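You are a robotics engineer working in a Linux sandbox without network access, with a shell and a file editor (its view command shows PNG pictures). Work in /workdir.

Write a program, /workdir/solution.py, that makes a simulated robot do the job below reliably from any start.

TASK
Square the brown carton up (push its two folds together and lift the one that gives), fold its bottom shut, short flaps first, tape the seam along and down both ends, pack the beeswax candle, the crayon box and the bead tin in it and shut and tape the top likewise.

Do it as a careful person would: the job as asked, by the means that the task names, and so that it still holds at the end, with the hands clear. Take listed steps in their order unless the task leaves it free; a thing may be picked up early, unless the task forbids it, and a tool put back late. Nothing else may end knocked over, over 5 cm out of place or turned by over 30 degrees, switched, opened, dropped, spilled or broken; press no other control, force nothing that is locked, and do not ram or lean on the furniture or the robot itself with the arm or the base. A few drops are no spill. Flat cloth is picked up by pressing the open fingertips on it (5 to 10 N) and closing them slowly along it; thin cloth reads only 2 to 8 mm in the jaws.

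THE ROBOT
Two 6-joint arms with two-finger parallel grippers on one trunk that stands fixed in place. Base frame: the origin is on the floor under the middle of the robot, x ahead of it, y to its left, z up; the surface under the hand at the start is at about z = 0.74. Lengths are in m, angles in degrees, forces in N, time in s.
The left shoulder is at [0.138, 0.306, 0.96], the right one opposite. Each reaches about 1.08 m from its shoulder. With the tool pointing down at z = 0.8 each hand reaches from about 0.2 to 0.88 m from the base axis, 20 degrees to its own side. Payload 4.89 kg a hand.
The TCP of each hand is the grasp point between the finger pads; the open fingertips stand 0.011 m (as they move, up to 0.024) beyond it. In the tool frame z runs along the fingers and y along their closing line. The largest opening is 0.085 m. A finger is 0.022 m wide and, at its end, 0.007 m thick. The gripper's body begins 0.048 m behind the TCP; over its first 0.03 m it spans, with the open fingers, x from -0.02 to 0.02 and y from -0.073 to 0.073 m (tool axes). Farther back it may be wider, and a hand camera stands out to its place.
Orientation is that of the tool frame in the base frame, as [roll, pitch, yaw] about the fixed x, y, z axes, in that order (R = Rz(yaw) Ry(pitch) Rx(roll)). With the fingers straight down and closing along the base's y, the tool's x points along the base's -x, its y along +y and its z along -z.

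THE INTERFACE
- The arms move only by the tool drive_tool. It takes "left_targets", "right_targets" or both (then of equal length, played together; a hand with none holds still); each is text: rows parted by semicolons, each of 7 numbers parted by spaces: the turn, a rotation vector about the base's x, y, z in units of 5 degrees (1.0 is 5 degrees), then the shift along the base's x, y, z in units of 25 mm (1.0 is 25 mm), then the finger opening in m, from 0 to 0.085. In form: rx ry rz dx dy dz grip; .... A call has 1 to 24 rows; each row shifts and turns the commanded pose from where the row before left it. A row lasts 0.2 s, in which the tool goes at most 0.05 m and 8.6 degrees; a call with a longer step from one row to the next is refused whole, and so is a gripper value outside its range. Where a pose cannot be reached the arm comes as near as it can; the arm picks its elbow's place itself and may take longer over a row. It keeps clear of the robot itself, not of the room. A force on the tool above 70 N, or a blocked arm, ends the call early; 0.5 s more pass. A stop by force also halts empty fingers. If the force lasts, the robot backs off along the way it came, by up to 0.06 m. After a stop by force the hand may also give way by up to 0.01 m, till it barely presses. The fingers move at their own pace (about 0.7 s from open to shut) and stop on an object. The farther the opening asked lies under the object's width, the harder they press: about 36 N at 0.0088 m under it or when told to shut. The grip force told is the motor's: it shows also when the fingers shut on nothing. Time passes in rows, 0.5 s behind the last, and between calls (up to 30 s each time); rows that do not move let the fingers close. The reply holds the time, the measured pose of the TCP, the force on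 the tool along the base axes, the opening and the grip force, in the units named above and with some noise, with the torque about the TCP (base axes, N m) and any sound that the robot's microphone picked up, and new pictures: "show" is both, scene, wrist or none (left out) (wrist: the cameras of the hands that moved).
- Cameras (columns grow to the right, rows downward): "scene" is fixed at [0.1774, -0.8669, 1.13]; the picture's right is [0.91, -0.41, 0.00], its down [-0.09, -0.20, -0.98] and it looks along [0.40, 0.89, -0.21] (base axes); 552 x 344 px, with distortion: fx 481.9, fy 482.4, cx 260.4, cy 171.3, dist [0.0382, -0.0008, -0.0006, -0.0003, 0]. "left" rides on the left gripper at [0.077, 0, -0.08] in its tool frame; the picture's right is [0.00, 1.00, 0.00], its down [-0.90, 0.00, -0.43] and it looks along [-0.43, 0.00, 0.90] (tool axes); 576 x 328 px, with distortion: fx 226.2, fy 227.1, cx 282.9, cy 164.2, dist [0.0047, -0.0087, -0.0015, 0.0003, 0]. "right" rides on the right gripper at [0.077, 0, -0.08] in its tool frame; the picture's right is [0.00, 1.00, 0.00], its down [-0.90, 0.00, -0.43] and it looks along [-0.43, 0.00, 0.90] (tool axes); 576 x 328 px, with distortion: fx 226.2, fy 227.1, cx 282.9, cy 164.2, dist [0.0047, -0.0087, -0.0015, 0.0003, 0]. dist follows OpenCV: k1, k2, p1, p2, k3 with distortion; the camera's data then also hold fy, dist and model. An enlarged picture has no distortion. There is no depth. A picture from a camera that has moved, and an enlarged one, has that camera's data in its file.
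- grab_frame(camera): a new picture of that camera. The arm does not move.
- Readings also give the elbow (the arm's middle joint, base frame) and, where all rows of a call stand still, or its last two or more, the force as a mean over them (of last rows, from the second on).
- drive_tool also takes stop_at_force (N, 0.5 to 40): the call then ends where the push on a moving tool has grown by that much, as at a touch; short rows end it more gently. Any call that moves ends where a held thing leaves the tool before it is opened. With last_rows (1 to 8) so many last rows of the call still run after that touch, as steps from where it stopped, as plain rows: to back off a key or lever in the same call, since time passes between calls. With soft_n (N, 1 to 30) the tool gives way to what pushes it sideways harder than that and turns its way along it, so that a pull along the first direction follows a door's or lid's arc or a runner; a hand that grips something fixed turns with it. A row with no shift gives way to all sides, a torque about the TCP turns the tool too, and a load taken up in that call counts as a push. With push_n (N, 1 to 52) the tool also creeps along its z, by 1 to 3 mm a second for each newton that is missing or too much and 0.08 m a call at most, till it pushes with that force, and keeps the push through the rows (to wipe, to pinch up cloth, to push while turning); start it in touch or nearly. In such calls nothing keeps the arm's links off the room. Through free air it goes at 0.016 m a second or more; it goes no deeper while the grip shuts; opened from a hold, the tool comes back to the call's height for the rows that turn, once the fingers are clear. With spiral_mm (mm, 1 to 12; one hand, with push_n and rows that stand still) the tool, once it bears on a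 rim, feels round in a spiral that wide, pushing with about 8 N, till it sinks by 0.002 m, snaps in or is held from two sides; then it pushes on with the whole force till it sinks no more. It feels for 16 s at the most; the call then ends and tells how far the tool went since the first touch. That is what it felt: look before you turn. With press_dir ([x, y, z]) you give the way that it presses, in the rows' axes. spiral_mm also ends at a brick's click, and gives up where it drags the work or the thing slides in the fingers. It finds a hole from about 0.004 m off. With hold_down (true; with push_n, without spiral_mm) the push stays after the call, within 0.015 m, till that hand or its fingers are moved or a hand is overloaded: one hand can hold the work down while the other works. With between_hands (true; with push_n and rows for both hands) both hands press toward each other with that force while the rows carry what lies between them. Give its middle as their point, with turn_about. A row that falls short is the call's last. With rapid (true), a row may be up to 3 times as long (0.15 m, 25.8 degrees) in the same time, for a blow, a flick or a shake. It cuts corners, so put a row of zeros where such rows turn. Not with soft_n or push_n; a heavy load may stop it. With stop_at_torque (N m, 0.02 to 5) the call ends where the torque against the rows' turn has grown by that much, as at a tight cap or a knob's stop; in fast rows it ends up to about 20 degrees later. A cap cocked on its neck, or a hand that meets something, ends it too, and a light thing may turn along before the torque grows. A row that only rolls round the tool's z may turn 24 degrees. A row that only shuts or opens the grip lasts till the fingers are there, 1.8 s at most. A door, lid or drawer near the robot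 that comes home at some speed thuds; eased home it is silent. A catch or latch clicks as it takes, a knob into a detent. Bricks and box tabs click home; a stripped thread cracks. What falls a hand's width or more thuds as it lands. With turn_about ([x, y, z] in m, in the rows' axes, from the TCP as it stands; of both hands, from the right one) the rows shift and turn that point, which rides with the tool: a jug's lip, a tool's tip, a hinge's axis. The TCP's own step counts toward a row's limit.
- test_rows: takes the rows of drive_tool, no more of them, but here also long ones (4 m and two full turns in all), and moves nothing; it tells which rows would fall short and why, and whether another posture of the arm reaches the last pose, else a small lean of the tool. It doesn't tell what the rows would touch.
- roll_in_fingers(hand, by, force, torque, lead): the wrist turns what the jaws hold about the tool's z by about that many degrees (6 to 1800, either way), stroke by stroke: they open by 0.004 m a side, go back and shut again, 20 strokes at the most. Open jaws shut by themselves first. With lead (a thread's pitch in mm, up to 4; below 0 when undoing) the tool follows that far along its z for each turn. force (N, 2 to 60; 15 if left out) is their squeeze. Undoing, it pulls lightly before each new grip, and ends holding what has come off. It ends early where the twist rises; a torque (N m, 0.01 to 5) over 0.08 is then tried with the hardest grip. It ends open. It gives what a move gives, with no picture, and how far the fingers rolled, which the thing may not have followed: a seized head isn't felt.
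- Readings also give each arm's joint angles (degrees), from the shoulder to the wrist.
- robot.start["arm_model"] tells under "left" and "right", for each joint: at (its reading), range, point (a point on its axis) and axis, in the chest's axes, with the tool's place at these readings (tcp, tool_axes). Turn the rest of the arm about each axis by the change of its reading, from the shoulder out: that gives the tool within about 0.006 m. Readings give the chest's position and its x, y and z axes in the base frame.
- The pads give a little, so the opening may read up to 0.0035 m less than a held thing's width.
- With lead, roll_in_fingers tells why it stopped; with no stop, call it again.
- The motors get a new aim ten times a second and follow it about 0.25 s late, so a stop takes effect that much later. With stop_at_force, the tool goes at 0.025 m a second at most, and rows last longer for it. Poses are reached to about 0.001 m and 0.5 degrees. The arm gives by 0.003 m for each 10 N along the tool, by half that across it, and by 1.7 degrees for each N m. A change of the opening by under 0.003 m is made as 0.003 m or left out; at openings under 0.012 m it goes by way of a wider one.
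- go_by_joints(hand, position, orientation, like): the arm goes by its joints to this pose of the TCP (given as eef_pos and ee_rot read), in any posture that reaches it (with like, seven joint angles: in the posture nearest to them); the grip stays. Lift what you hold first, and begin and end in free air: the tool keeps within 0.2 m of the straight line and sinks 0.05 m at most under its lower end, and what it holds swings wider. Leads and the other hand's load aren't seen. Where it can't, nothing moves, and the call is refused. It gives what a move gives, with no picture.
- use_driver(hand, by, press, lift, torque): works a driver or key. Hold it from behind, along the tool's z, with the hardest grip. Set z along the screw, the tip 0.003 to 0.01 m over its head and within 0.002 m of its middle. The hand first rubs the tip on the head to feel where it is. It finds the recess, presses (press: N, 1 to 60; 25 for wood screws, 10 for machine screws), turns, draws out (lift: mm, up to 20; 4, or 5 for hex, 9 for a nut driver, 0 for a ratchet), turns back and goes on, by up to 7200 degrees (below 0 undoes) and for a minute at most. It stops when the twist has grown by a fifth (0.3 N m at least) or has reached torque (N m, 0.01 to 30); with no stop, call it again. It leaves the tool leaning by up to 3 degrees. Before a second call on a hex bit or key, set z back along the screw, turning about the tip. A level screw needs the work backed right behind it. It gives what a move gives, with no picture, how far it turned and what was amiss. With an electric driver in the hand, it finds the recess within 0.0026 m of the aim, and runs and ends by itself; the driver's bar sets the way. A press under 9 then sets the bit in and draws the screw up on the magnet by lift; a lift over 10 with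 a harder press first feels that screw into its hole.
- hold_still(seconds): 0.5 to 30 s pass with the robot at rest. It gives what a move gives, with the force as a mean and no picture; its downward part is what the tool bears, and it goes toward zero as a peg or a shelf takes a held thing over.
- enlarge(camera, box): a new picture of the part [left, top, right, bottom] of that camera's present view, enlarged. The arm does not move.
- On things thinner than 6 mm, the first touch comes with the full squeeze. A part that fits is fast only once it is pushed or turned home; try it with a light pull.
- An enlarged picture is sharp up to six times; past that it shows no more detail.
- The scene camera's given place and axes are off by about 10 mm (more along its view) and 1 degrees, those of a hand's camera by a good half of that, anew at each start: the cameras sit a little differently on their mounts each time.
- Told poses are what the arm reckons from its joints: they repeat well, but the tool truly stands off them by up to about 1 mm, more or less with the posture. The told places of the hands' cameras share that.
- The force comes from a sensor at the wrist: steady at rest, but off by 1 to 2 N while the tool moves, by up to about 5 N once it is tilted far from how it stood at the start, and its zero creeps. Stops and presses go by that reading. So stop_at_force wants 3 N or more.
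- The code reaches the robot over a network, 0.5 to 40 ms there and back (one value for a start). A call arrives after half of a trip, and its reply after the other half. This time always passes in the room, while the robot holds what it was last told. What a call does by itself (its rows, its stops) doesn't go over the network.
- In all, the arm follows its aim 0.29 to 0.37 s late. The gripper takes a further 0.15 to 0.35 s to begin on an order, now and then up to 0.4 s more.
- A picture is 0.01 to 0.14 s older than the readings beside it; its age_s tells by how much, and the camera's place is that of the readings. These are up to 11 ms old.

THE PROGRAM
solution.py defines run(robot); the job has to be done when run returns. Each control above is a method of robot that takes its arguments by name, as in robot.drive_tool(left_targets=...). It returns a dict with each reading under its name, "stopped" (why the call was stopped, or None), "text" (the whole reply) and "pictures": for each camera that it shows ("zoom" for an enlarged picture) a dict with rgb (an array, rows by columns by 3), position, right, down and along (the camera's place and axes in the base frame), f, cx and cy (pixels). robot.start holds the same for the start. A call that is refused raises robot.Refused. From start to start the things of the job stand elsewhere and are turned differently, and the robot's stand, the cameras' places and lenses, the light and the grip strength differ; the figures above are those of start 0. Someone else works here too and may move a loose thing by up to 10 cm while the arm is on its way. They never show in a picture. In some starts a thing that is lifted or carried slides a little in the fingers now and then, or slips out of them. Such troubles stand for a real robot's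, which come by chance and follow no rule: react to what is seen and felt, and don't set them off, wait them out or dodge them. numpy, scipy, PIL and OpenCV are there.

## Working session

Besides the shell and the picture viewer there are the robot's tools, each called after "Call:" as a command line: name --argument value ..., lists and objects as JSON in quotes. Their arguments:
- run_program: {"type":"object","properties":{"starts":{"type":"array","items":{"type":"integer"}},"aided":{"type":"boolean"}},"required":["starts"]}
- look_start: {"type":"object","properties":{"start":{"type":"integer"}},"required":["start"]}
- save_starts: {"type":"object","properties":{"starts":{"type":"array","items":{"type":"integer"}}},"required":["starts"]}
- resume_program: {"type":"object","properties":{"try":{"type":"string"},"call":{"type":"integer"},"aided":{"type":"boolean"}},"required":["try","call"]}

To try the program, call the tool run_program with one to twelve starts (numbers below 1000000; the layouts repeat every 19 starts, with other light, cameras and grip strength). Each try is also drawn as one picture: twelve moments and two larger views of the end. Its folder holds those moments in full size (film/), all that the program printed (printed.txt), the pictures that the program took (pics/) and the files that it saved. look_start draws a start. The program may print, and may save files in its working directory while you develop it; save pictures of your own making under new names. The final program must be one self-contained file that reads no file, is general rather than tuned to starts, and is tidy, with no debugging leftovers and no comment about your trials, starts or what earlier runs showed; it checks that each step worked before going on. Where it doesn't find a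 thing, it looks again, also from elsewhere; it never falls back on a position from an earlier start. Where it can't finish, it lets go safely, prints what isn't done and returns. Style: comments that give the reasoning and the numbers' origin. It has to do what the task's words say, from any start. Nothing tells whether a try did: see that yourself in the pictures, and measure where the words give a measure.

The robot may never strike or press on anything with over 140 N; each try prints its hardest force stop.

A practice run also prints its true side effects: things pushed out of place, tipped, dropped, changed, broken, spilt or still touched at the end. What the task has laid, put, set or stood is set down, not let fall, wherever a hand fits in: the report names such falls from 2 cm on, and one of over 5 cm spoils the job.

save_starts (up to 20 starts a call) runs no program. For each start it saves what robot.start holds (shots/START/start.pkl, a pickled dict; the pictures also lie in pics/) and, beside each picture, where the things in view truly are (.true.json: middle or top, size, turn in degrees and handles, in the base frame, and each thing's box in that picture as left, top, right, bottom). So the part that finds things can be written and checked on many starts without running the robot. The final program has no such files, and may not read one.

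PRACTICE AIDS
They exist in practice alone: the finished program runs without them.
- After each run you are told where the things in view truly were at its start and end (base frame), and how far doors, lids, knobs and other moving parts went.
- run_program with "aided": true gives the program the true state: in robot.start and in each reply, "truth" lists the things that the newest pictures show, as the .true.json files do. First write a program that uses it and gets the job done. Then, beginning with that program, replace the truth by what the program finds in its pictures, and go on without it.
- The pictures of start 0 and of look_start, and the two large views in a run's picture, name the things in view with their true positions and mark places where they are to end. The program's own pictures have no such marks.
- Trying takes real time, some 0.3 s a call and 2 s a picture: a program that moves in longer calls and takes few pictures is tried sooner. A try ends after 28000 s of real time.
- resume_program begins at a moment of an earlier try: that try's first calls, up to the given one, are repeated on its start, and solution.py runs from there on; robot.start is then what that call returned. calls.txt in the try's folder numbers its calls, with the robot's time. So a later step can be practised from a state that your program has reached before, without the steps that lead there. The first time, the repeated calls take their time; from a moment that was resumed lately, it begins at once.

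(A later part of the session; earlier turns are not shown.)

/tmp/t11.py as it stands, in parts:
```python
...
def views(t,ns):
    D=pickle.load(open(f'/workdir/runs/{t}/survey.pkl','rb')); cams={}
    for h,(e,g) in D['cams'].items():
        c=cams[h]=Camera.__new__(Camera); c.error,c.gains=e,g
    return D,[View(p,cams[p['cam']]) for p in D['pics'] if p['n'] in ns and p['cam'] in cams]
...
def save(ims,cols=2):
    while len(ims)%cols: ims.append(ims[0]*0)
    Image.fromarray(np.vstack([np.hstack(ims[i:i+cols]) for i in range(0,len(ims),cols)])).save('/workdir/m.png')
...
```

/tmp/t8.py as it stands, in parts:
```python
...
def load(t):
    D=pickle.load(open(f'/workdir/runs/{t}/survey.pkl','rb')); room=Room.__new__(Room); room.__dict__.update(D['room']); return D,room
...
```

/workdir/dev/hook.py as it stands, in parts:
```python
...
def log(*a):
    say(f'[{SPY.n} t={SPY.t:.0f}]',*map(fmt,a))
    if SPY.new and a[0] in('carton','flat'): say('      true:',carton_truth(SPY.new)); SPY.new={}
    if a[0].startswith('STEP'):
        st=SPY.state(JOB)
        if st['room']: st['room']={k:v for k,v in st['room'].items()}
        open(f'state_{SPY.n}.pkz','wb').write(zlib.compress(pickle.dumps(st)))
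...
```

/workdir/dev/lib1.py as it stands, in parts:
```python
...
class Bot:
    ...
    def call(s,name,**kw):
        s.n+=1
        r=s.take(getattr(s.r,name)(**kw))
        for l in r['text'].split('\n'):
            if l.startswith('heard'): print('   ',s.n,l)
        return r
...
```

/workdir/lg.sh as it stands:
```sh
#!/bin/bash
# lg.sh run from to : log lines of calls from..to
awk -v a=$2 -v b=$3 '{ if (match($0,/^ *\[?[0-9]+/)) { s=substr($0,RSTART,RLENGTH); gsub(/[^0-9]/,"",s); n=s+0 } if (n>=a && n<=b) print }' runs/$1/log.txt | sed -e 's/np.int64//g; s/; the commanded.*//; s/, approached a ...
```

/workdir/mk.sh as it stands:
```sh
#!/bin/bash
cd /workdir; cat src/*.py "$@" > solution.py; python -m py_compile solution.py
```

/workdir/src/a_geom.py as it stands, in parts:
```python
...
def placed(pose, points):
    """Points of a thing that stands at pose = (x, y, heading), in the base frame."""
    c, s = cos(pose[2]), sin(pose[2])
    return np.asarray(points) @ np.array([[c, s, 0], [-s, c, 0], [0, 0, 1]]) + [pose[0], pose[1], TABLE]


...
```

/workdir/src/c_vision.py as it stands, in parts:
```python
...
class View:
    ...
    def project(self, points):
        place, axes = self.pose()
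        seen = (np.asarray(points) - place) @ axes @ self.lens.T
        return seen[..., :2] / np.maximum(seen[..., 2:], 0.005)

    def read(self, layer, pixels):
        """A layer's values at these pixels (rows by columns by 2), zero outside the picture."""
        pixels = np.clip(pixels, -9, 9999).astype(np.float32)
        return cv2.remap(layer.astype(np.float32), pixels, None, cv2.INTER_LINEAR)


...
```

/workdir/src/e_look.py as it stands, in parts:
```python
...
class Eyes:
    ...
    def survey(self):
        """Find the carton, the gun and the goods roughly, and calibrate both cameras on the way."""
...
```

View /workdir/m.png

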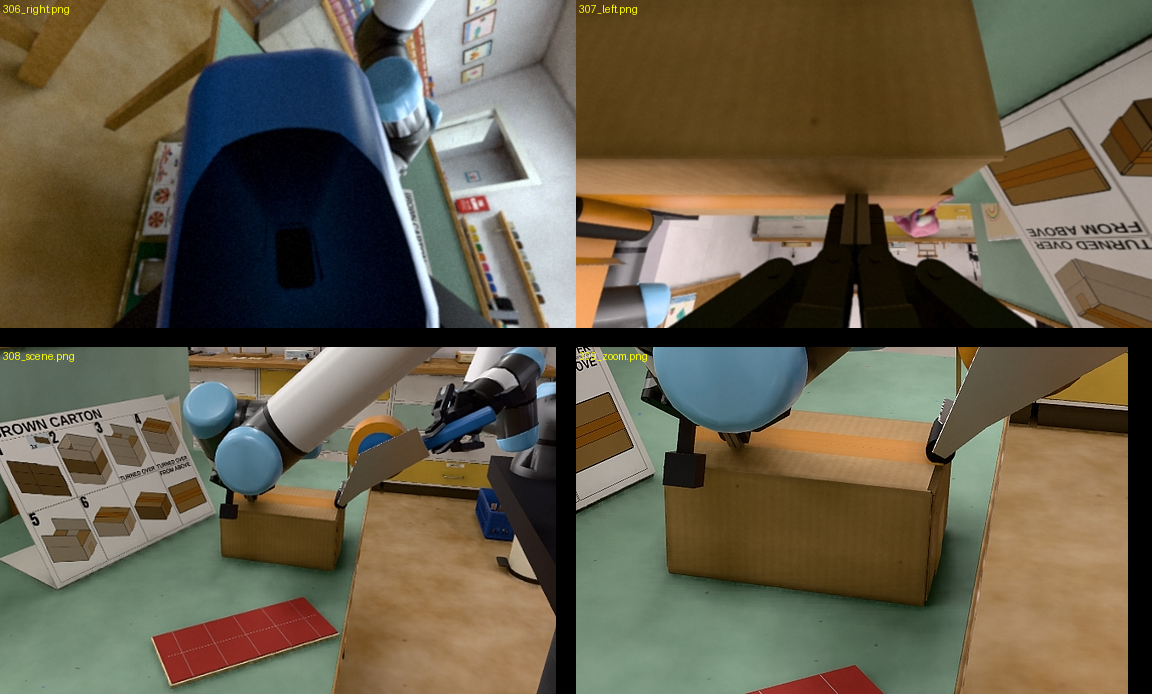

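```bash
cd /workdir
./lg.sh 043_start27 70 135 | grep -vE "true: |gun c=|\|l p="; echo ...; ./lg.sh 043_start27 345 368 | grep -vE "true: |gun c="; echo; ./lg.sh 043_start32 160 268 | grep -vE "true: |carton top"
```

```text
[71 t=129] carton bottom open [0.6483, -0.3463, -1.1729, 1.0089, 10.2807, 9.1459, 0.3539, -1.3308] 0.4688
[71 t=129] carton bottom folded [0.6483, -0.3452, -0.9661, 1.0947, 46.8297, 45.6688, 87.0, 86.9864] 0.7451
[71 t=129] STEP tape the bottom
[74 t=135] measure tape gun [0.4339, -0.6314, -48.3349] [0.0022, -0.0014, 0.1415] 0.9667
[77 t=142] gripped tape gun 0.0221
    83 stopped in row 10 (right hand): the held thing left the tool
[84 t=156] MISHAP tape the bottom the tape gun has slipped out of the fingers
[90 t=164] locate tape gun [[[0.5326, -0.6486, -174.0], 0.9008], [[0.7076, -0.6536, -6.0], 0.789]]
[90 t=164] measure tape gun [0.5333, -0.6452, -176.7343] [0.0007, 0.0034, -2.7343] 1.0
[93 t=169] carton bottom shut [0.6486, -0.3452, -0.4956, 1.7698, 89.9962, 90.0318, 90.0028, 89.9877] 0.6771
[93 t=169] carton bottom folded [0.6484, -0.3452, -0.6841, 1.3841, 47.1659, 44.5314, 87.0028, 86.8512] 0.7522
[97 t=179] measure tape gun [0.5301, -0.6459, -176.4349] [-0.0032, -0.0007, 0.2994] 1.0
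[100 t=185] gripped tape gun 0.0221
[102 t=189] STEP gun
[105 t=190] carton bottom folded [0.6483, -0.3454, -1.7357, 0.2579, 45.1117, 45.662, 86.9994, 86.927] 0.741
    106 left hand out of reach: row 7 (row 7: the arm would meet the other arm; short by 0.019 m and 5.0 degrees)
    107 left hand out of reach: row 1 (row 1: the arm would meet the other arm; short by 0.022 m and 6.0 degrees)
    108 left hand out of reach: row 1 (row 1: the arm would meet the other arm; short by 0.022 m and 6.0 degrees)
[108 t=194] MISHAP tape the bottom the left hand does not reach its goal
    109 left hand out of reach: row 1 (row 1: the arm would meet the other arm; short by 0.012 m and 0.0 degrees)
    115 stopped in row 10 (right hand): the force on the tool changed by as much as was asked
[116 t=211] lowered True [0.0002, -0.0002, -0.0009]
[122 t=220] carton bottom shut [0.6487, -0.3451, -0.6952, 1.6787, 89.9794, 90.1028, 90.0029, 89.9891] 0.6935
[122 t=220] carton bottom folded [0.6485, -0.3451, -0.8534, 1.3303, 47.0888, 45.0456, 86.9157, 86.8461] 0.7738
[126 t=231] measure tape gun [0.5092, -0.637, -159.1121] [-0.0209, 0.0088, 17.3229] 0.2919
[129 t=238] locate tape gun [[[0.4601, -0.6309, -72.0], 0.893], [[0.4601, -0.6259, -48.0], 0.6478]]
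[129 t=238] measure tape gun [0.4605, -0.6305, -69.1029] [0.0004, 0.0004, 2.8971] 0.9595
[129 t=238] MISHAP tape the bottom the tape gun is not where it was seen
[135 t=245] carton bottom shut [0.6485, -0.3451, -0.7405, 1.3594, 89.9935, 90.0658, 89.9993, 89.985] 0.6822
[135 t=245] carton bottom folded [0.6483, -0.3451, -0.9259, 1.1299, 46.7436, 45.3179, 86.8255, 86.9255] 0.7711
...
[345 t=656] bear 6 {'right': 9.0} {'right': 0.1}
    346 heard: rip, rip, rip
[346 t=661] top end 8.0
[348 t=666] bear 6 {'right': 8} {'right': 3.3963}
    349 heard: rip
[349 t=668] bear 6 {'right': 11.3963} {'right': 1.7963}
[350 t=669] bear 6 {'right': 13.1926} {'right': 1.7986}
[351 t=670] bear 6 {'right': 14.9912} {'right': 0.7954}
    352 heard: rip
[353 t=673] bear 6 {'right': 15.7866} {'right': 1.5986}
[354 t=674] bear 6 {'right': 17.3852} {'right': 1.3968}
[355 t=676] bear 6 {'right': 18.782} {'right': 0.6958}
    356 heard: rip, snap, rip
[357 t=679] bear 6 {'right': 19.4778} {'right': 1.4986}
[358 t=680] bear 6 {'right': 20.9764} {'right': 0.5982}
[359 t=680]  |l p=0.7135,-0.3010,0.8685 e=0.4,0.3,7.6 a=0.7 F=-2.3,1.8,11.6 w=0.0 |r p=0.4132,-0.3427,0.9425 e=-1.1,-0.8,0.6 a=2.3 F=-8.9,0.6,4.0 w=24.1
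    360 right hand out of reach: row 4 (row 4: the arm would meet the robot's body; short by 0.009 m and 0.0 degrees)
[360 t=682] MISHAP tape the top the right hand does not reach its goal
    363 heard: snap
    367 stopped in row 10 (right hand): the force on the tool changed by as much as was asked
[368 t=700] lowered True [0.0007, -0.0002, 0.0006]

[162 t=302] measure beeswax candle [1.0084, 0.035, 11.6847, 0.0029] [0.003, -0.0004, 7.7228, -0.0026] 0.9984
[165 t=308] gripped beeswax candle 0.0488
    166 stopped in row 6 (left hand): the held thing left the tool
[167 t=311] MISHAP pack the beeswax candle the beeswax candle has slipped out of the fingers
[173 t=317] locate beeswax candle [[[1.008, 0.0492, 0.0], 0.9344]]
[173 t=317] measure beeswax candle [1.0154, 0.0445, 0.0961, 0.0034] [0.0074, -0.0047, 0.0961, 0.0005] 1.0
[176 t=320] grasp beeswax candle [[-2.2469, 'left', 20, (-20)], [-3.4929, 'right', 20, (30)]]
[176 t=320] grasp beeswax candle [[-5.4136, 'left', 0, (-180)], [-6.7647, 'right', 0, (-180)], [-2.2469, 'left', 20, (-20)], [-3.4929, 'right', 20, (30)], [-0.9651, 'left
[176 t=320] bring near beeswax candle left 40 [0.8984, 0.0705, -81.811] 1.9454
[180 t=328] measure beeswax candle [1.0179, 0.0428, 1.7647, 0.0026] [0.0025, -0.0017, 1.6686, -0.0008] 0.9833
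[183 t=334] gripped beeswax candle 0.0493
    187 stopped in row 10 (left hand): the force on the tool changed by as much as was asked
[188 t=344] lowered True [0.0, -0.0001, -0.0008]
[191 t=349] grasp beeswax candle [[2.4952, 'left', 20, (60)], [0.1519, 'right', 20, (100)]]
[195 t=354] measure beeswax candle [0.8995, 0.0734, -81.3517, -0.005] [0.0012, 0.0029, 0.4593, -0.005] 0.9994
[198 t=362] gripped beeswax candle 0.0496
    202 stopped in row 11 (left hand): the force on the tool changed by as much as was asked
[203 t=372] lowered True [-0.0003, -0.0004, 0.0]
[208 t=379] measure beeswax candle [0.821, -0.112, 13.8318, 0.0039] [0.0046, -0.0001, 15.6428, -0.0036] 0.9981
[211 t=382] STEP pack the crayon box
[211 t=382] grasp crayon box [[-5.35, 'right', -15, (0)]]
[211 t=382] grasp crayon box [[-4.5707, 'left', 0, (0)], [-8.2958, 'right', 0, (0)], [-1.5083, 'left', 20, (180)], [-5.5832, 'right', 20, (180)], [0.6534, 'left', 30, (18
[211 t=382] bring near crayon box left 30 [0.8388, 0.1103, -101.8321] 3.3735
[215 t=390] measure crayon box [1.0177, 0.1225, 171.3258, 0.0074] [-0.0007, -0.0, -0.0614, 0.0013] 1.0
[218 t=397] gripped crayon box 0.0496
    222 stopped in row 10 (left hand): the force on the tool changed by as much as was asked
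[223 t=408] lowered True [0.0008, -0.0003, 0.0011]
[226 t=413] grasp crayon box [[0.8268, 'right', -15, (0)]]
[230 t=424] measure crayon box [0.8398, 0.1115, -101.6312, -0.0011] [0.0011, 0.0012, 0.2009, -0.0011] 1.0
[233 t=430] gripped crayon box 0.0499
    237 stopped in row 11 (right hand): the force on the tool changed by as much as was asked
[238 t=442] lowered True [0.0014, -0.0013, -0.0004]
[243 t=449] measure crayon box [0.6798, -0.1085, -1.5457, 0.0096] [0.001, -0.0007, 0.2864, 0.0021] 1.0
[246 t=453] STEP pack the bead tin
[246 t=453] grasp bead tin [[-4.2326, 'left', 0, (-180)], [-10.6281, 'right', 0, (-180)]]
[246 t=453] grasp bead tin [[-4.2326, 'left', 0, (-180)], [-10.6281, 'right', 0, (-180)], [-1.1653, 'left', 20, (-30)], [-7.0586, 'right', 20, (20)], [1.1581, 'left', 30,
[246 t=453] bring near bead tin left 30 [0.8986, 0.1902, -101.7784] 3.3735
[250 t=463] measure bead tin [1.0366, 0.2082, 15.2055, 0.0022] [0.0049, -0.0017, -0.6291, -0.0056] 1.0
[253 t=469] gripped bead tin 0.0528
    257 stopped in row 10 (left hand): the force on the tool changed by as much as was asked
[258 t=480] lowered True [0.0008, -0.0008, -0.0046]
[261 t=485] grasp bead tin [[0.9306, 'left', 0, (-170)], [-5.8073, 'right', 0, (-180)]]
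    263 left hand out of reach: row 24 (row 24: joint 3 at its end (1 is at the shoulder); short by 0.003 m and 7.0 degrees)
    264 left hand out of reach: row 2 (row 2: joint 3 at its end (1 is at the shoulder); short by 0.003 m and 4.0 degrees)
    265 left hand out of reach: row 2 (row 2: joint 3 at its end (1 is at the shoulder); short by 0.005 m and 6.0 degrees)
[265 t=494] MISHAP pack the bead tin the left hand does not reach its goal
    266 left hand out of reach: row 1 (row 1: joint 3 at its end (1 is at the shoulder); short by 0.007 m and 0.0 degrees)
```

```bash
cd /workdir && ./lg.sh 043_start27 318 346 | grep -vE "true: |gun c=" | cut -c1-200; ./lg.sh 043_start27 368 445 | grep -E "carton top shut|MISHAP|force|locate|grip"; cat /tmp/t11.py; cat > /tmp/pk.py <<'E'
# pk.py run cols scale call[:cam] ... -> m.png from survey.pkl
import sys,pickle,numpy as np
from PIL import Image,ImageDraw
cols,sc=int(sys.argv[1]),float(sys.argv[2]); ims=[]; cache={}
for a in sys.argv[3:]:
    if '_start' in a: run=a; P=cache.setdefault(run,pickle.load(open(f'/workdir/runs/{run}/survey.pkl','rb'))['pics']); continue
    for p in P:
        if p['n']==int(a): ims.append((f"{run} {a} {p['cam']}",Image.fromarray(p['rgb'])))
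w,h=int(576*sc),int(335*sc); W=Image.new('RGB',(w*cols,h*((len(ims)+cols-1)//cols)))
for i,(t,m) in enumerate(ims):
    s=min(w/m.width,h/m.height); m=m.resize((int(m.width*s),int(m.height*s)),Image.LANCZOS); ImageDraw.Draw(m).text((3,3),t,fill=(255,255,0)); W.paste(m,(w*(i%cols),h*(i//cols)))
W.save('/workdir/m.png')
E
cp /tmp/pk.py dev/pk.py; python dev/pk.py 2 1 043_start27 359 043_start23 227 043_start19 110 271 043_start23 287 043_start34 123
```

```text
[319 t=603] STEP gun
[320 t=603]  |l p=0.5699,-0.2193,1.1470 e=0.7,0.5,-0.5 a=0.2 F=-1.3,0.3,0.1 w=85.1 |r p=0.4281,-0.5918,1.0417 e=-0.2,-0.7,1.7 a=0.4 F=0.6,-1.1,-7.1 w=22.1
[322 t=604] carton top folded [0.6529, -0.343, -0.2691, -3.4909, 52.9162, 49.4323, 86.9801, 86.9343] 0.9051
[325 t=611] flaps pressed 11.4 90 40 38 -90
[327 t=614]  |l p=0.5643,-0.3423,0.8627 e=1.7,0.3,6.3 a=0.4 F=1.3,-0.3,12.2 w=72.3 |r p=0.7678,-0.3445,1.1036 e=0.4,-0.9,1.8 a=0.9 F=-1.8,1.5,1.7 w=22.1
[329 t=617]  |l p=0.5643,-0.3425,0.8625 e=1.7,0.1,6.1 a=0.4 F=2.6,-0.1,11.9 w=72.3 |r p=0.8216,-0.3446,0.9828 e=0.2,-0.8,2.3 a=0.3 F=-1.2,1.8,1.9 w=22.1
[330 t=619] bear 5 {'right': 3} {'right': 0.6019}
    331 heard: rip, rip
[331 t=622] far wall 3.2009
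    332 heard: rip
[333 t=629] bear 6 {'right': 6} {'right': 5.4}
[334 t=630] bear 6 {'right': 11.4} {'right': 1.1}
    335 heard: rip, rip
[335 t=633] on top 7.3
    336 stopped in row 4 (left hand): the held thing left the tool
    340 heard: rip, rip
[342 t=651] bear 13 {'left': 10} {'left': 7.4}
[343 t=653] bear 13 {'left': 17.4} {'left': 0.3}
[344 t=655] bear 6 {'right': 12.5} {'right': -3.5}
[345 t=656] bear 6 {'right': 9.0} {'right': 0.1}
    346 heard: rip, rip, rip
[346 t=661] top end 8.0
[374 t=710] carton top shut [0.6546, -0.3392, 1.4164, -2.2634, 90.0013, 89.6994, 90.0089, 90.002] 0.8195
[382 t=724] gripped tape gun 0.0221
[386 t=733] MISHAP put the gun back after taping the top the tape gun has slipped out of the fingers
[392 t=742] locate tape gun [[[0.4743, -0.5143, -156.0], 0.9171], [[0.4743, -0.5193, -132.0], 0.6621]]
[394 t=744] locate tape gun [[[0.4744, -0.5152, -150.0], 0.9662], [[0.6544, -0.3902, 42.0], 0.6424]]
    399 stopped in row 3 (right hand): the force on the tool changed by as much as was asked
[403 t=763] locate tape gun [[[0.48, -0.521, -162.0], 0.932], [[0.48, -0.526, -138.0], 0.5528]]
[403 t=763] MISHAP put the gun back after taping the top the tape gun is not where it was seen
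[408 t=768] locate tape gun [[[0.4801, -0.5248, -162.0], 0.9342], [[0.4751, -0.5298, -138.0], 0.5732]]
    413 stopped in row 2 (right hand): the force on the tool changed by as much as was asked
[417 t=786] locate tape gun [[[0.4851, -0.5349, -168.0], 0.9786], [[0.5501, -0.4599, 60.0], 0.5612]]
[417 t=786] MISHAP put the gun back after taping the top the tape gun is not where it was seen
[422 t=790] locate tape gun [[[0.4843, -0.5337, -168.0], 0.9625], [[0.5543, -0.4587, 60.0], 0.5572]]
    426 stopped in row 2 (right hand): the force on the tool passed its limit at 70 N (the readings are from
[426 t=799] MISHAP put the gun back after taping the top stopped in row 2 (right hand): the force on the tool passed its limit at 70 N (the readings are from after the st
[431 t=808] locate tape gun [[[0.4858, -0.5395, -180.0], 0.9095], [[0.4858, -0.5495, -156.0], 0.5788]]
    436 stopped in row 3 (right hand): the force on the tool changed by as much as was asked
[440 t=821] locate tape gun [[[0.4879, -0.5491, -180.0], 0.993], [[0.5429, -0.4841, 54.0], 0.5773]]
[440 t=821] MISHAP put the gun back after taping the top the tape gun is not where it was seen
[445 t=826] locate tape gun [[[0.4885, -0.5475, -180.0], 0.9872], [[0.5435, -0.4875, 54.0], 0.5809]]
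import sys,os; os.chdir('/tmp'); sys.path.insert(0,'/workdir')
from solution import *
from PIL import Image
def views(t,ns):
    D=pickle.load(open(f'/workdir/runs/{t}/survey.pkl','rb')); cams={}
    for h,(e,g) in D['cams'].items():
        c=cams[h]=Camera.__new__(Camera); c.error,c.gains=e,g
    return D,[View(p,cams[p['cam']]) for p in D['pics'] if p['n'] in ns and p['cam'] in cams]
def draw(v,solids,s=1.5):
    im=cv2.resize(np.uint8(np.clip(v.rgb*150/v.light,0,255)),None,fx=s,fy=s,interpolation=cv2.INTER_CUBIC)
    if solids:
        for q in outline(v,solids)[4]: cv2.circle(im,tuple(np.int32((q+0.5)*s)),1,(255,0,255),-1)
    return im
def save(ims,cols=2):
    while len(ims)%cols: ims.append(ims[0]*0)
    Image.fromarray(np.vstack([np.hstack(ims[i:i+cols]) for i in range(0,len(ims),cols)])).save('/workdir/m.png')
if __name__=='__main__':
    ims=[]
    for s,n in ((19,31),(21,43),(27,41),(34,42),(25,31),(32,42)):
        D,V=views(f'039_start{s}',(n-1,n)); model,h,nums,sp=STATES['squared']; e=np.r_[D['job']['site'],nums]
        for st in (e,sweep(V,model,e,0.12)):
            f,c,d=fit(V,model,st,[0.015,0.015,5,*sp]); print(s,f,c)
        if s in(19,34): ims+=[draw(v,[x for x,_ in model(f)],1.2) for v in V]
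    save(ims)
```

View /workdir/m.png

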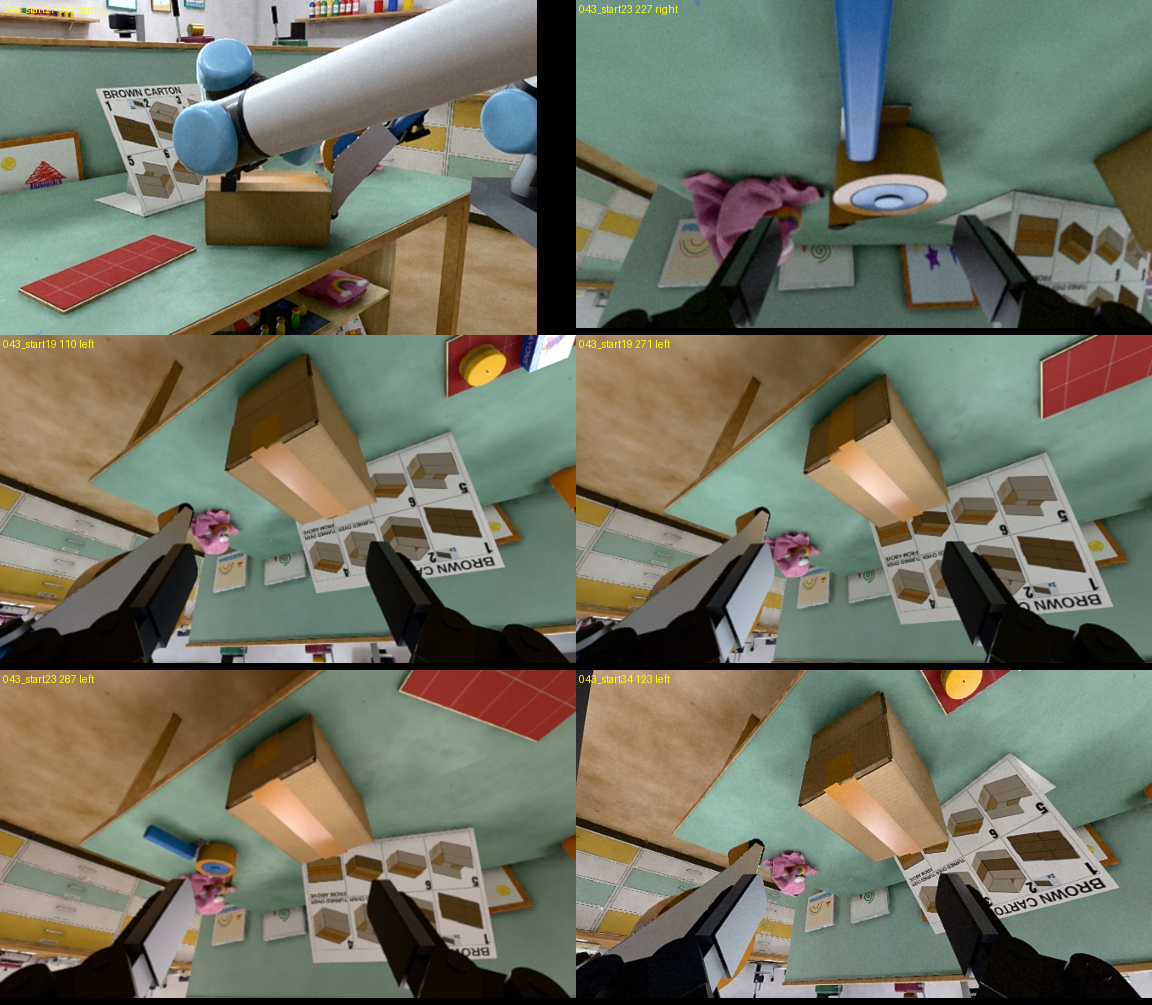

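```bash
cd /workdir && ./mk.sh dev/hook.py && cp /tmp/t11.py dev/tv.py && cat > /tmp/t20.py <<'E'
import sys; sys.path.insert(0,'/workdir/dev')
from tv import *
import re
np.set_printoptions(precision=2,suppress=True,linewidth=200)
for s in (19,23,27,31,32,34):
    L=open(f'/workdir/runs/043_start{s}/log.txt').read()
    for k,(n,c) in enumerate(re.findall(r'\[(\d+) t=\d+\] tape view (\[.*\])',L)):
        D,V=views(f'043_start{s}',(int(n),)); c=np.array(eval(c)); top=RIM['bottom' if k==0 else 'top']+0.0045; v=V[0]
        spots=[(x,top) for x in np.arange(0.1,-0.101,-0.04)]+[(-0.114,top-d) for d in (0.012,0.025,0.04,0.05,0.07,0.085)]
        pts=np.array([[placed(c,[x,y,z]) for y in (-0.042,-0.034,-0.014,-0.008,0.008,0.014,0.034,0.042)] for x,z in spots])
        col=np.log(v.read(cv2.GaussianBlur(v.rgb,(0,0),1),v.project(pts))+8)
        d=col[:,2:6].mean(1)-col[:,[0,1,6,7]].mean(1)
        print(s,k,'r-g',d[:,0]-d[:,1],' |d|',np.linalg.norm(d,axis=1))
E
python /tmp/t20.py; python - <<'E'
import pickle,glob,numpy as np
for f in sorted(glob.glob('/workdir/runs/03[3-9]_*/survey.pkl')+glob.glob('/workdir/runs/043_*/survey.pkl')):
    try: P=pickle.load(open(f,'rb'))['pics']
    except Exception as e: continue
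    first={}; o={}
    for p in P:
        if p['n']>22: break
        for k,t in p['truth'].items():
            if k in('brown carton','blue tape gun','bead tin','crayon box','beeswax candle','red project board'):
                d=np.linalg.norm(np.array(t['centre'])-first.setdefault(k,np.array(t['centre'])))
                if d>0.004: o.setdefault(k,(p['n'],round(d,3)))
    if o: print(f[14:26],o)
E
```

```text
19 0 r-g [ 0.15  0.09  0.06  0.03  0.02  0.1   0.12  0.12  0.12  0.12  0.01 -0.01]  |d| [0.21 0.18 0.29 0.42 0.42 0.14 0.71 0.75 0.78 0.7  0.03 0.03]
19 1 r-g [ 0.15  0.08 -0.01 -0.01  0.03  0.14  0.12  0.1   0.1   0.1   0.1   0.1 ]  |d| [0.23 0.19 0.58 0.54 0.37 0.24 0.72 0.76 0.74 0.69 0.69 0.59]
23 0 r-g [ 0.14  0.1   0.07  0.03  0.01  0.08  0.    0.    0.    0.   -0.    0.  ]  |d| [0.21 0.14 0.24 0.43 0.54 0.21 0.04 0.02 0.06 0.02 0.02 0.01]
23 1 r-g [ 0.17  0.09 -0.01 -0.02  0.01  0.12 -0.   -0.   -0.    0.06  0.08  0.08]  |d| [0.31 0.14 0.59 0.56 0.46 0.17 0.02 0.01 0.02 0.46 0.7  0.56]
27 0 r-g [ 0.04 -0.07 -0.08 -0.02 -0.    0.04  0.1   0.12  0.13  0.13  0.01 -0.01]  |d| [0.73 0.81 0.83 0.6  0.49 0.33 0.53 0.87 0.89 0.89 0.05 0.03]
27 1 r-g [ 0.17 -0.02 -0.1  -0.08 -0.02  0.04  0.12  0.13  0.13  0.13  0.14  0.12]  |d| [0.18 0.6  0.76 0.65 0.44 0.23 0.47 0.9  0.86 0.87 1.   0.91]
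31 0 r-g [0.18 0.11 0.08 0.04 0.03 0.11 0.13 0.12 0.12 0.12 0.02 0.  ]  |d| [0.27 0.14 0.21 0.37 0.4  0.14 0.56 0.61 0.61 0.56 0.1  0.04]
31 1 r-g [ 0.21  0.1   0.05 -0.01  0.    0.12  0.11  0.11  0.09  0.09  0.07  0.06]  |d| [0.31 0.13 0.32 0.56 0.5  0.15 0.55 0.55 0.46 0.46 0.42 0.33]
32 0 r-g [-0.04 -0.07 -0.09 -0.02 -0.04  0.01  0.11  0.1   0.12  0.12  0.01 -0.01]  |d| [1.06 0.82 0.83 0.56 0.58 0.46 0.54 0.81 0.88 0.83 0.07 0.02]
34 0 r-g [ 0.08  0.01 -0.04 -0.02  0.09  0.19  0.13  0.13  0.12  0.11 -0.   -0.01]  |d| [0.29 0.51 0.72 0.59 0.14 0.49 1.09 0.99 0.82 0.83 0.05 0.05]
34 1 r-g [ 0.02 -0.06 -0.08  0.02  0.13  0.2   0.12  0.12  0.12  0.13  0.04  0.01]  |d| [0.49 0.76 0.82 0.44 0.19 0.63 0.84 0.86 0.78 0.91 0.17 0.05]Traceback (most recent call last):
  File "<stdin>", line 7, in <module>
KeyError: 'n'
```

```bash
cd /workdir && ./lg.sh 043_start23 60 110 | grep -E "measure|bear|heard|wall|top|gun c=|\|r" | sed -e 's/|l p.*|r/|r/' | cut -c1-130; echo; ./lg.sh 043_start34 88 119 | grep -E "bear|heard|wall|top|flaps"; for s in 19 23 27 31 32 34; do echo "== $s"; grep -B6 "far wall" runs/043_start$s/log.txt | grep -E "heard|far wall|bear" | cut -c1-70 | tr '\n' ' '; echo; done; python dev/pk.py 2 1 043_start34 285 043_start31 283
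```

```text
[63 t=113] measure tape gun [0.6691, -0.2778, -1.0438] [-0.0083, -0.0001, -0.6614] 0.6667
       gun c=[10.4 -0.6  1.9] handle=[-83.6 -17.   -1.3] roller_z=6.7 [0.679, -0.277, 1.036] -1.0 4
[69 t=123]  |r p=0.6165,-0.2930,1.0409 e=-0.3,1.3,0.9 a=0.3 F=1.0,-1.0,-3.5 w=22.1
       gun c=[10.1  0.1  2. ] handle=[-83.  -17.8  -1.2] roller_z=6.7 [0.783, 0.057, 1.122] -6.0 89
[76 t=134]  |r p=0.7495,0.0589,1.1772 e=-0.5,1.9,1.4 a=0.5 F=0.3,0.1,-2.3 w=22.1
       gun c=[10.1 -0.3  1.6] handle=[-83.4 -17.6  -0.5] roller_z=4.8 [0.843, 0.057, 0.983] -171.0 89
[78 t=138]  |r p=0.8367,0.0585,1.0471 e=-0.4,1.9,0.8 a=0.3 F=0.1,0.3,-3.2 w=22.1
[79 t=140] bear 5 {'right': 3} {'right': 1.4005}
[80 t=141] bear 5 {'right': 4.4005} {'right': 0.9}
    81 heard: rip, rip
[81 t=145] far wall 4.1013
    82 heard: rip
[84 t=154] bear 6 {'right': 6} {'right': 0.5}
    85 heard: rip
[85 t=157] on top 12.2
    86 stopped in row 4 (left hand): the held thing left the tool
    88 heard: rip
    90 heard: rip, rip
[92 t=174] bear 13 {'left': 10} {'left': 4.1}
[93 t=176] bear 13 {'left': 14.1} {'left': -0.8}
[94 t=178] bear 6 {'right': 6.5} {'right': -5.6}
[95 t=179] bear 6 {'right': 0.9} {'right': -3.3}
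[96 t=180] bear 6 {'right': -2.4} {'right': -0.8}
    97 heard: rip, rip, rip
[97 t=186] top end 3.4
    98 heard: rip
[99 t=191] bear 6 {'right': 8} {'right': -3.1962}
[100 t=193] bear 6 {'right': 4.8038} {'right': -0.9985}
[102 t=196] bear 6 {'right': 3.8052} {'right': -4.1073}
[103 t=197] bear 6 {'right': -0.302} {'right': 0.6899}
[105 t=200] bear 6 {'right': 0.3879} {'right': -3.0091}
[106 t=201] bear 6 {'right': -2.6212} {'right': 1.3876}
[107 t=202] bear 6 {'right': -1.2336} {'right': -0.3128}
       gun c=[ 2.3 15.7  2.3] handle=[-83.4 -26.3  -3. ] roller_z=10.2 [0.403, 0.056, 0.988] -5.0 76
[108 t=202]  |r p=0.3405,0.0575,0.9761 e=-6.1,-1.4,6.0 a=4.5 F=-12.8,2.3,14.0 w=31.1
    109 heard: snap

[92 t=165] bear 5 {'right': 3} {'right': 0.852}
[93 t=168] far wall 3.4545
    94 heard: rip
[96 t=177] bear 6 {'right': 6} {'right': 3.0}
[97 t=179] bear 6 {'right': 9.0} {'right': -0.6}
    98 heard: rip, rip
[98 t=182] on top 6.5
    99 stopped in row 4 (left hand): the held thing left the tool
    103 heard: rip, rip
[105 t=200] bear 13 {'left': 10} {'left': 4.5}
[106 t=202] bear 13 {'left': 14.5} {'left': -1.4}
[107 t=204] bear 6 {'right': 8.4} {'right': -1.0}
    108 heard: rip, rip
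[108 t=208] top end 7.0
    110 heard: rip
[110 t=214] bear 6 {'right': 8} {'right': 2.0817}
[111 t=215] bear 6 {'right': 10.0817} {'right': 1.9961}
[112 t=216] bear 6 {'right': 12.0778} {'right': 0.4108}
    113 heard: rip
[114 t=220] bear 6 {'right': 12.4886} {'right': 0.627}
    115 heard: rip
[116 t=223] bear 6 {'right': 13.1156} {'right': 1.2304}
    118 heard: snap
== 19
[81 t=138] bear 5 {'right': 3} {'right': 2.5028} [82 t=139] bear 5 {'right': 5.5028} {'right': 0.092}     83 heard: rip, rip [83 t=142] far wall 4.9979 [240 t=437] bear 5 {'right': 3} {'right': 1.9987}     241 heard: rip [241 t=438] bear 5 {'right': 4.9987} {'right': 0.5022}     242 heard: snap, rip, rip [242 t=441] far wall 4.9006 
== 23
[79 t=140] bear 5 {'right': 3} {'right': 1.4005} [80 t=141] bear 5 {'right': 4.4005} {'right': 0.9}     81 heard: rip, rip [81 t=145] far wall 4.1013 [243 t=439] bear 5 {'right': 3} {'right': 2.4946}     244 heard: rip [244 t=440] bear 5 {'right': 5.4946} {'right': 0.1963}     245 heard: rip, snap, rip, rip [245 t=443] far wall 5.4026 
== 27
[154 t=277] bear 5 {'right': 3} {'right': 0.7989}     155 heard: rip [155 t=281] far wall 3.9982 [330 t=619] bear 5 {'right': 3} {'right': 0.6019}     331 heard: rip, rip [331 t=622] far wall 3.2009 
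== 31
[89 t=159] bear 5 {'right': 3} {'right': 2.0003} [90 t=161] bear 5 {'right': 5.0003} {'right': 0.1005}     91 heard: rip, rip [91 t=164] far wall 4.8002 [251 t=456] bear 5 {'right': 3} {'right': 1.2949} [252 t=458] bear 5 {'right': 4.2949} {'right': 1.1931}     253 heard: rip, rip, rip [253 t=461] far wall 5.201 
== 32
[91 t=161] bear 5 {'right': 3} {'right': 2.5978} [92 t=163] bear 5 {'right': 5.5978} {'right': 1.005}     93 heard: rip, rip [93 t=166] far wall 4.0033 
== 34
[92 t=165] bear 5 {'right': 3} {'right': 0.852} [93 t=168] far wall 3.4545 [254 t=470] bear 5 {'right': 3} {'right': 1.1562}     255 heard: rip, rip [255 t=473] far wall 4.3538 
```

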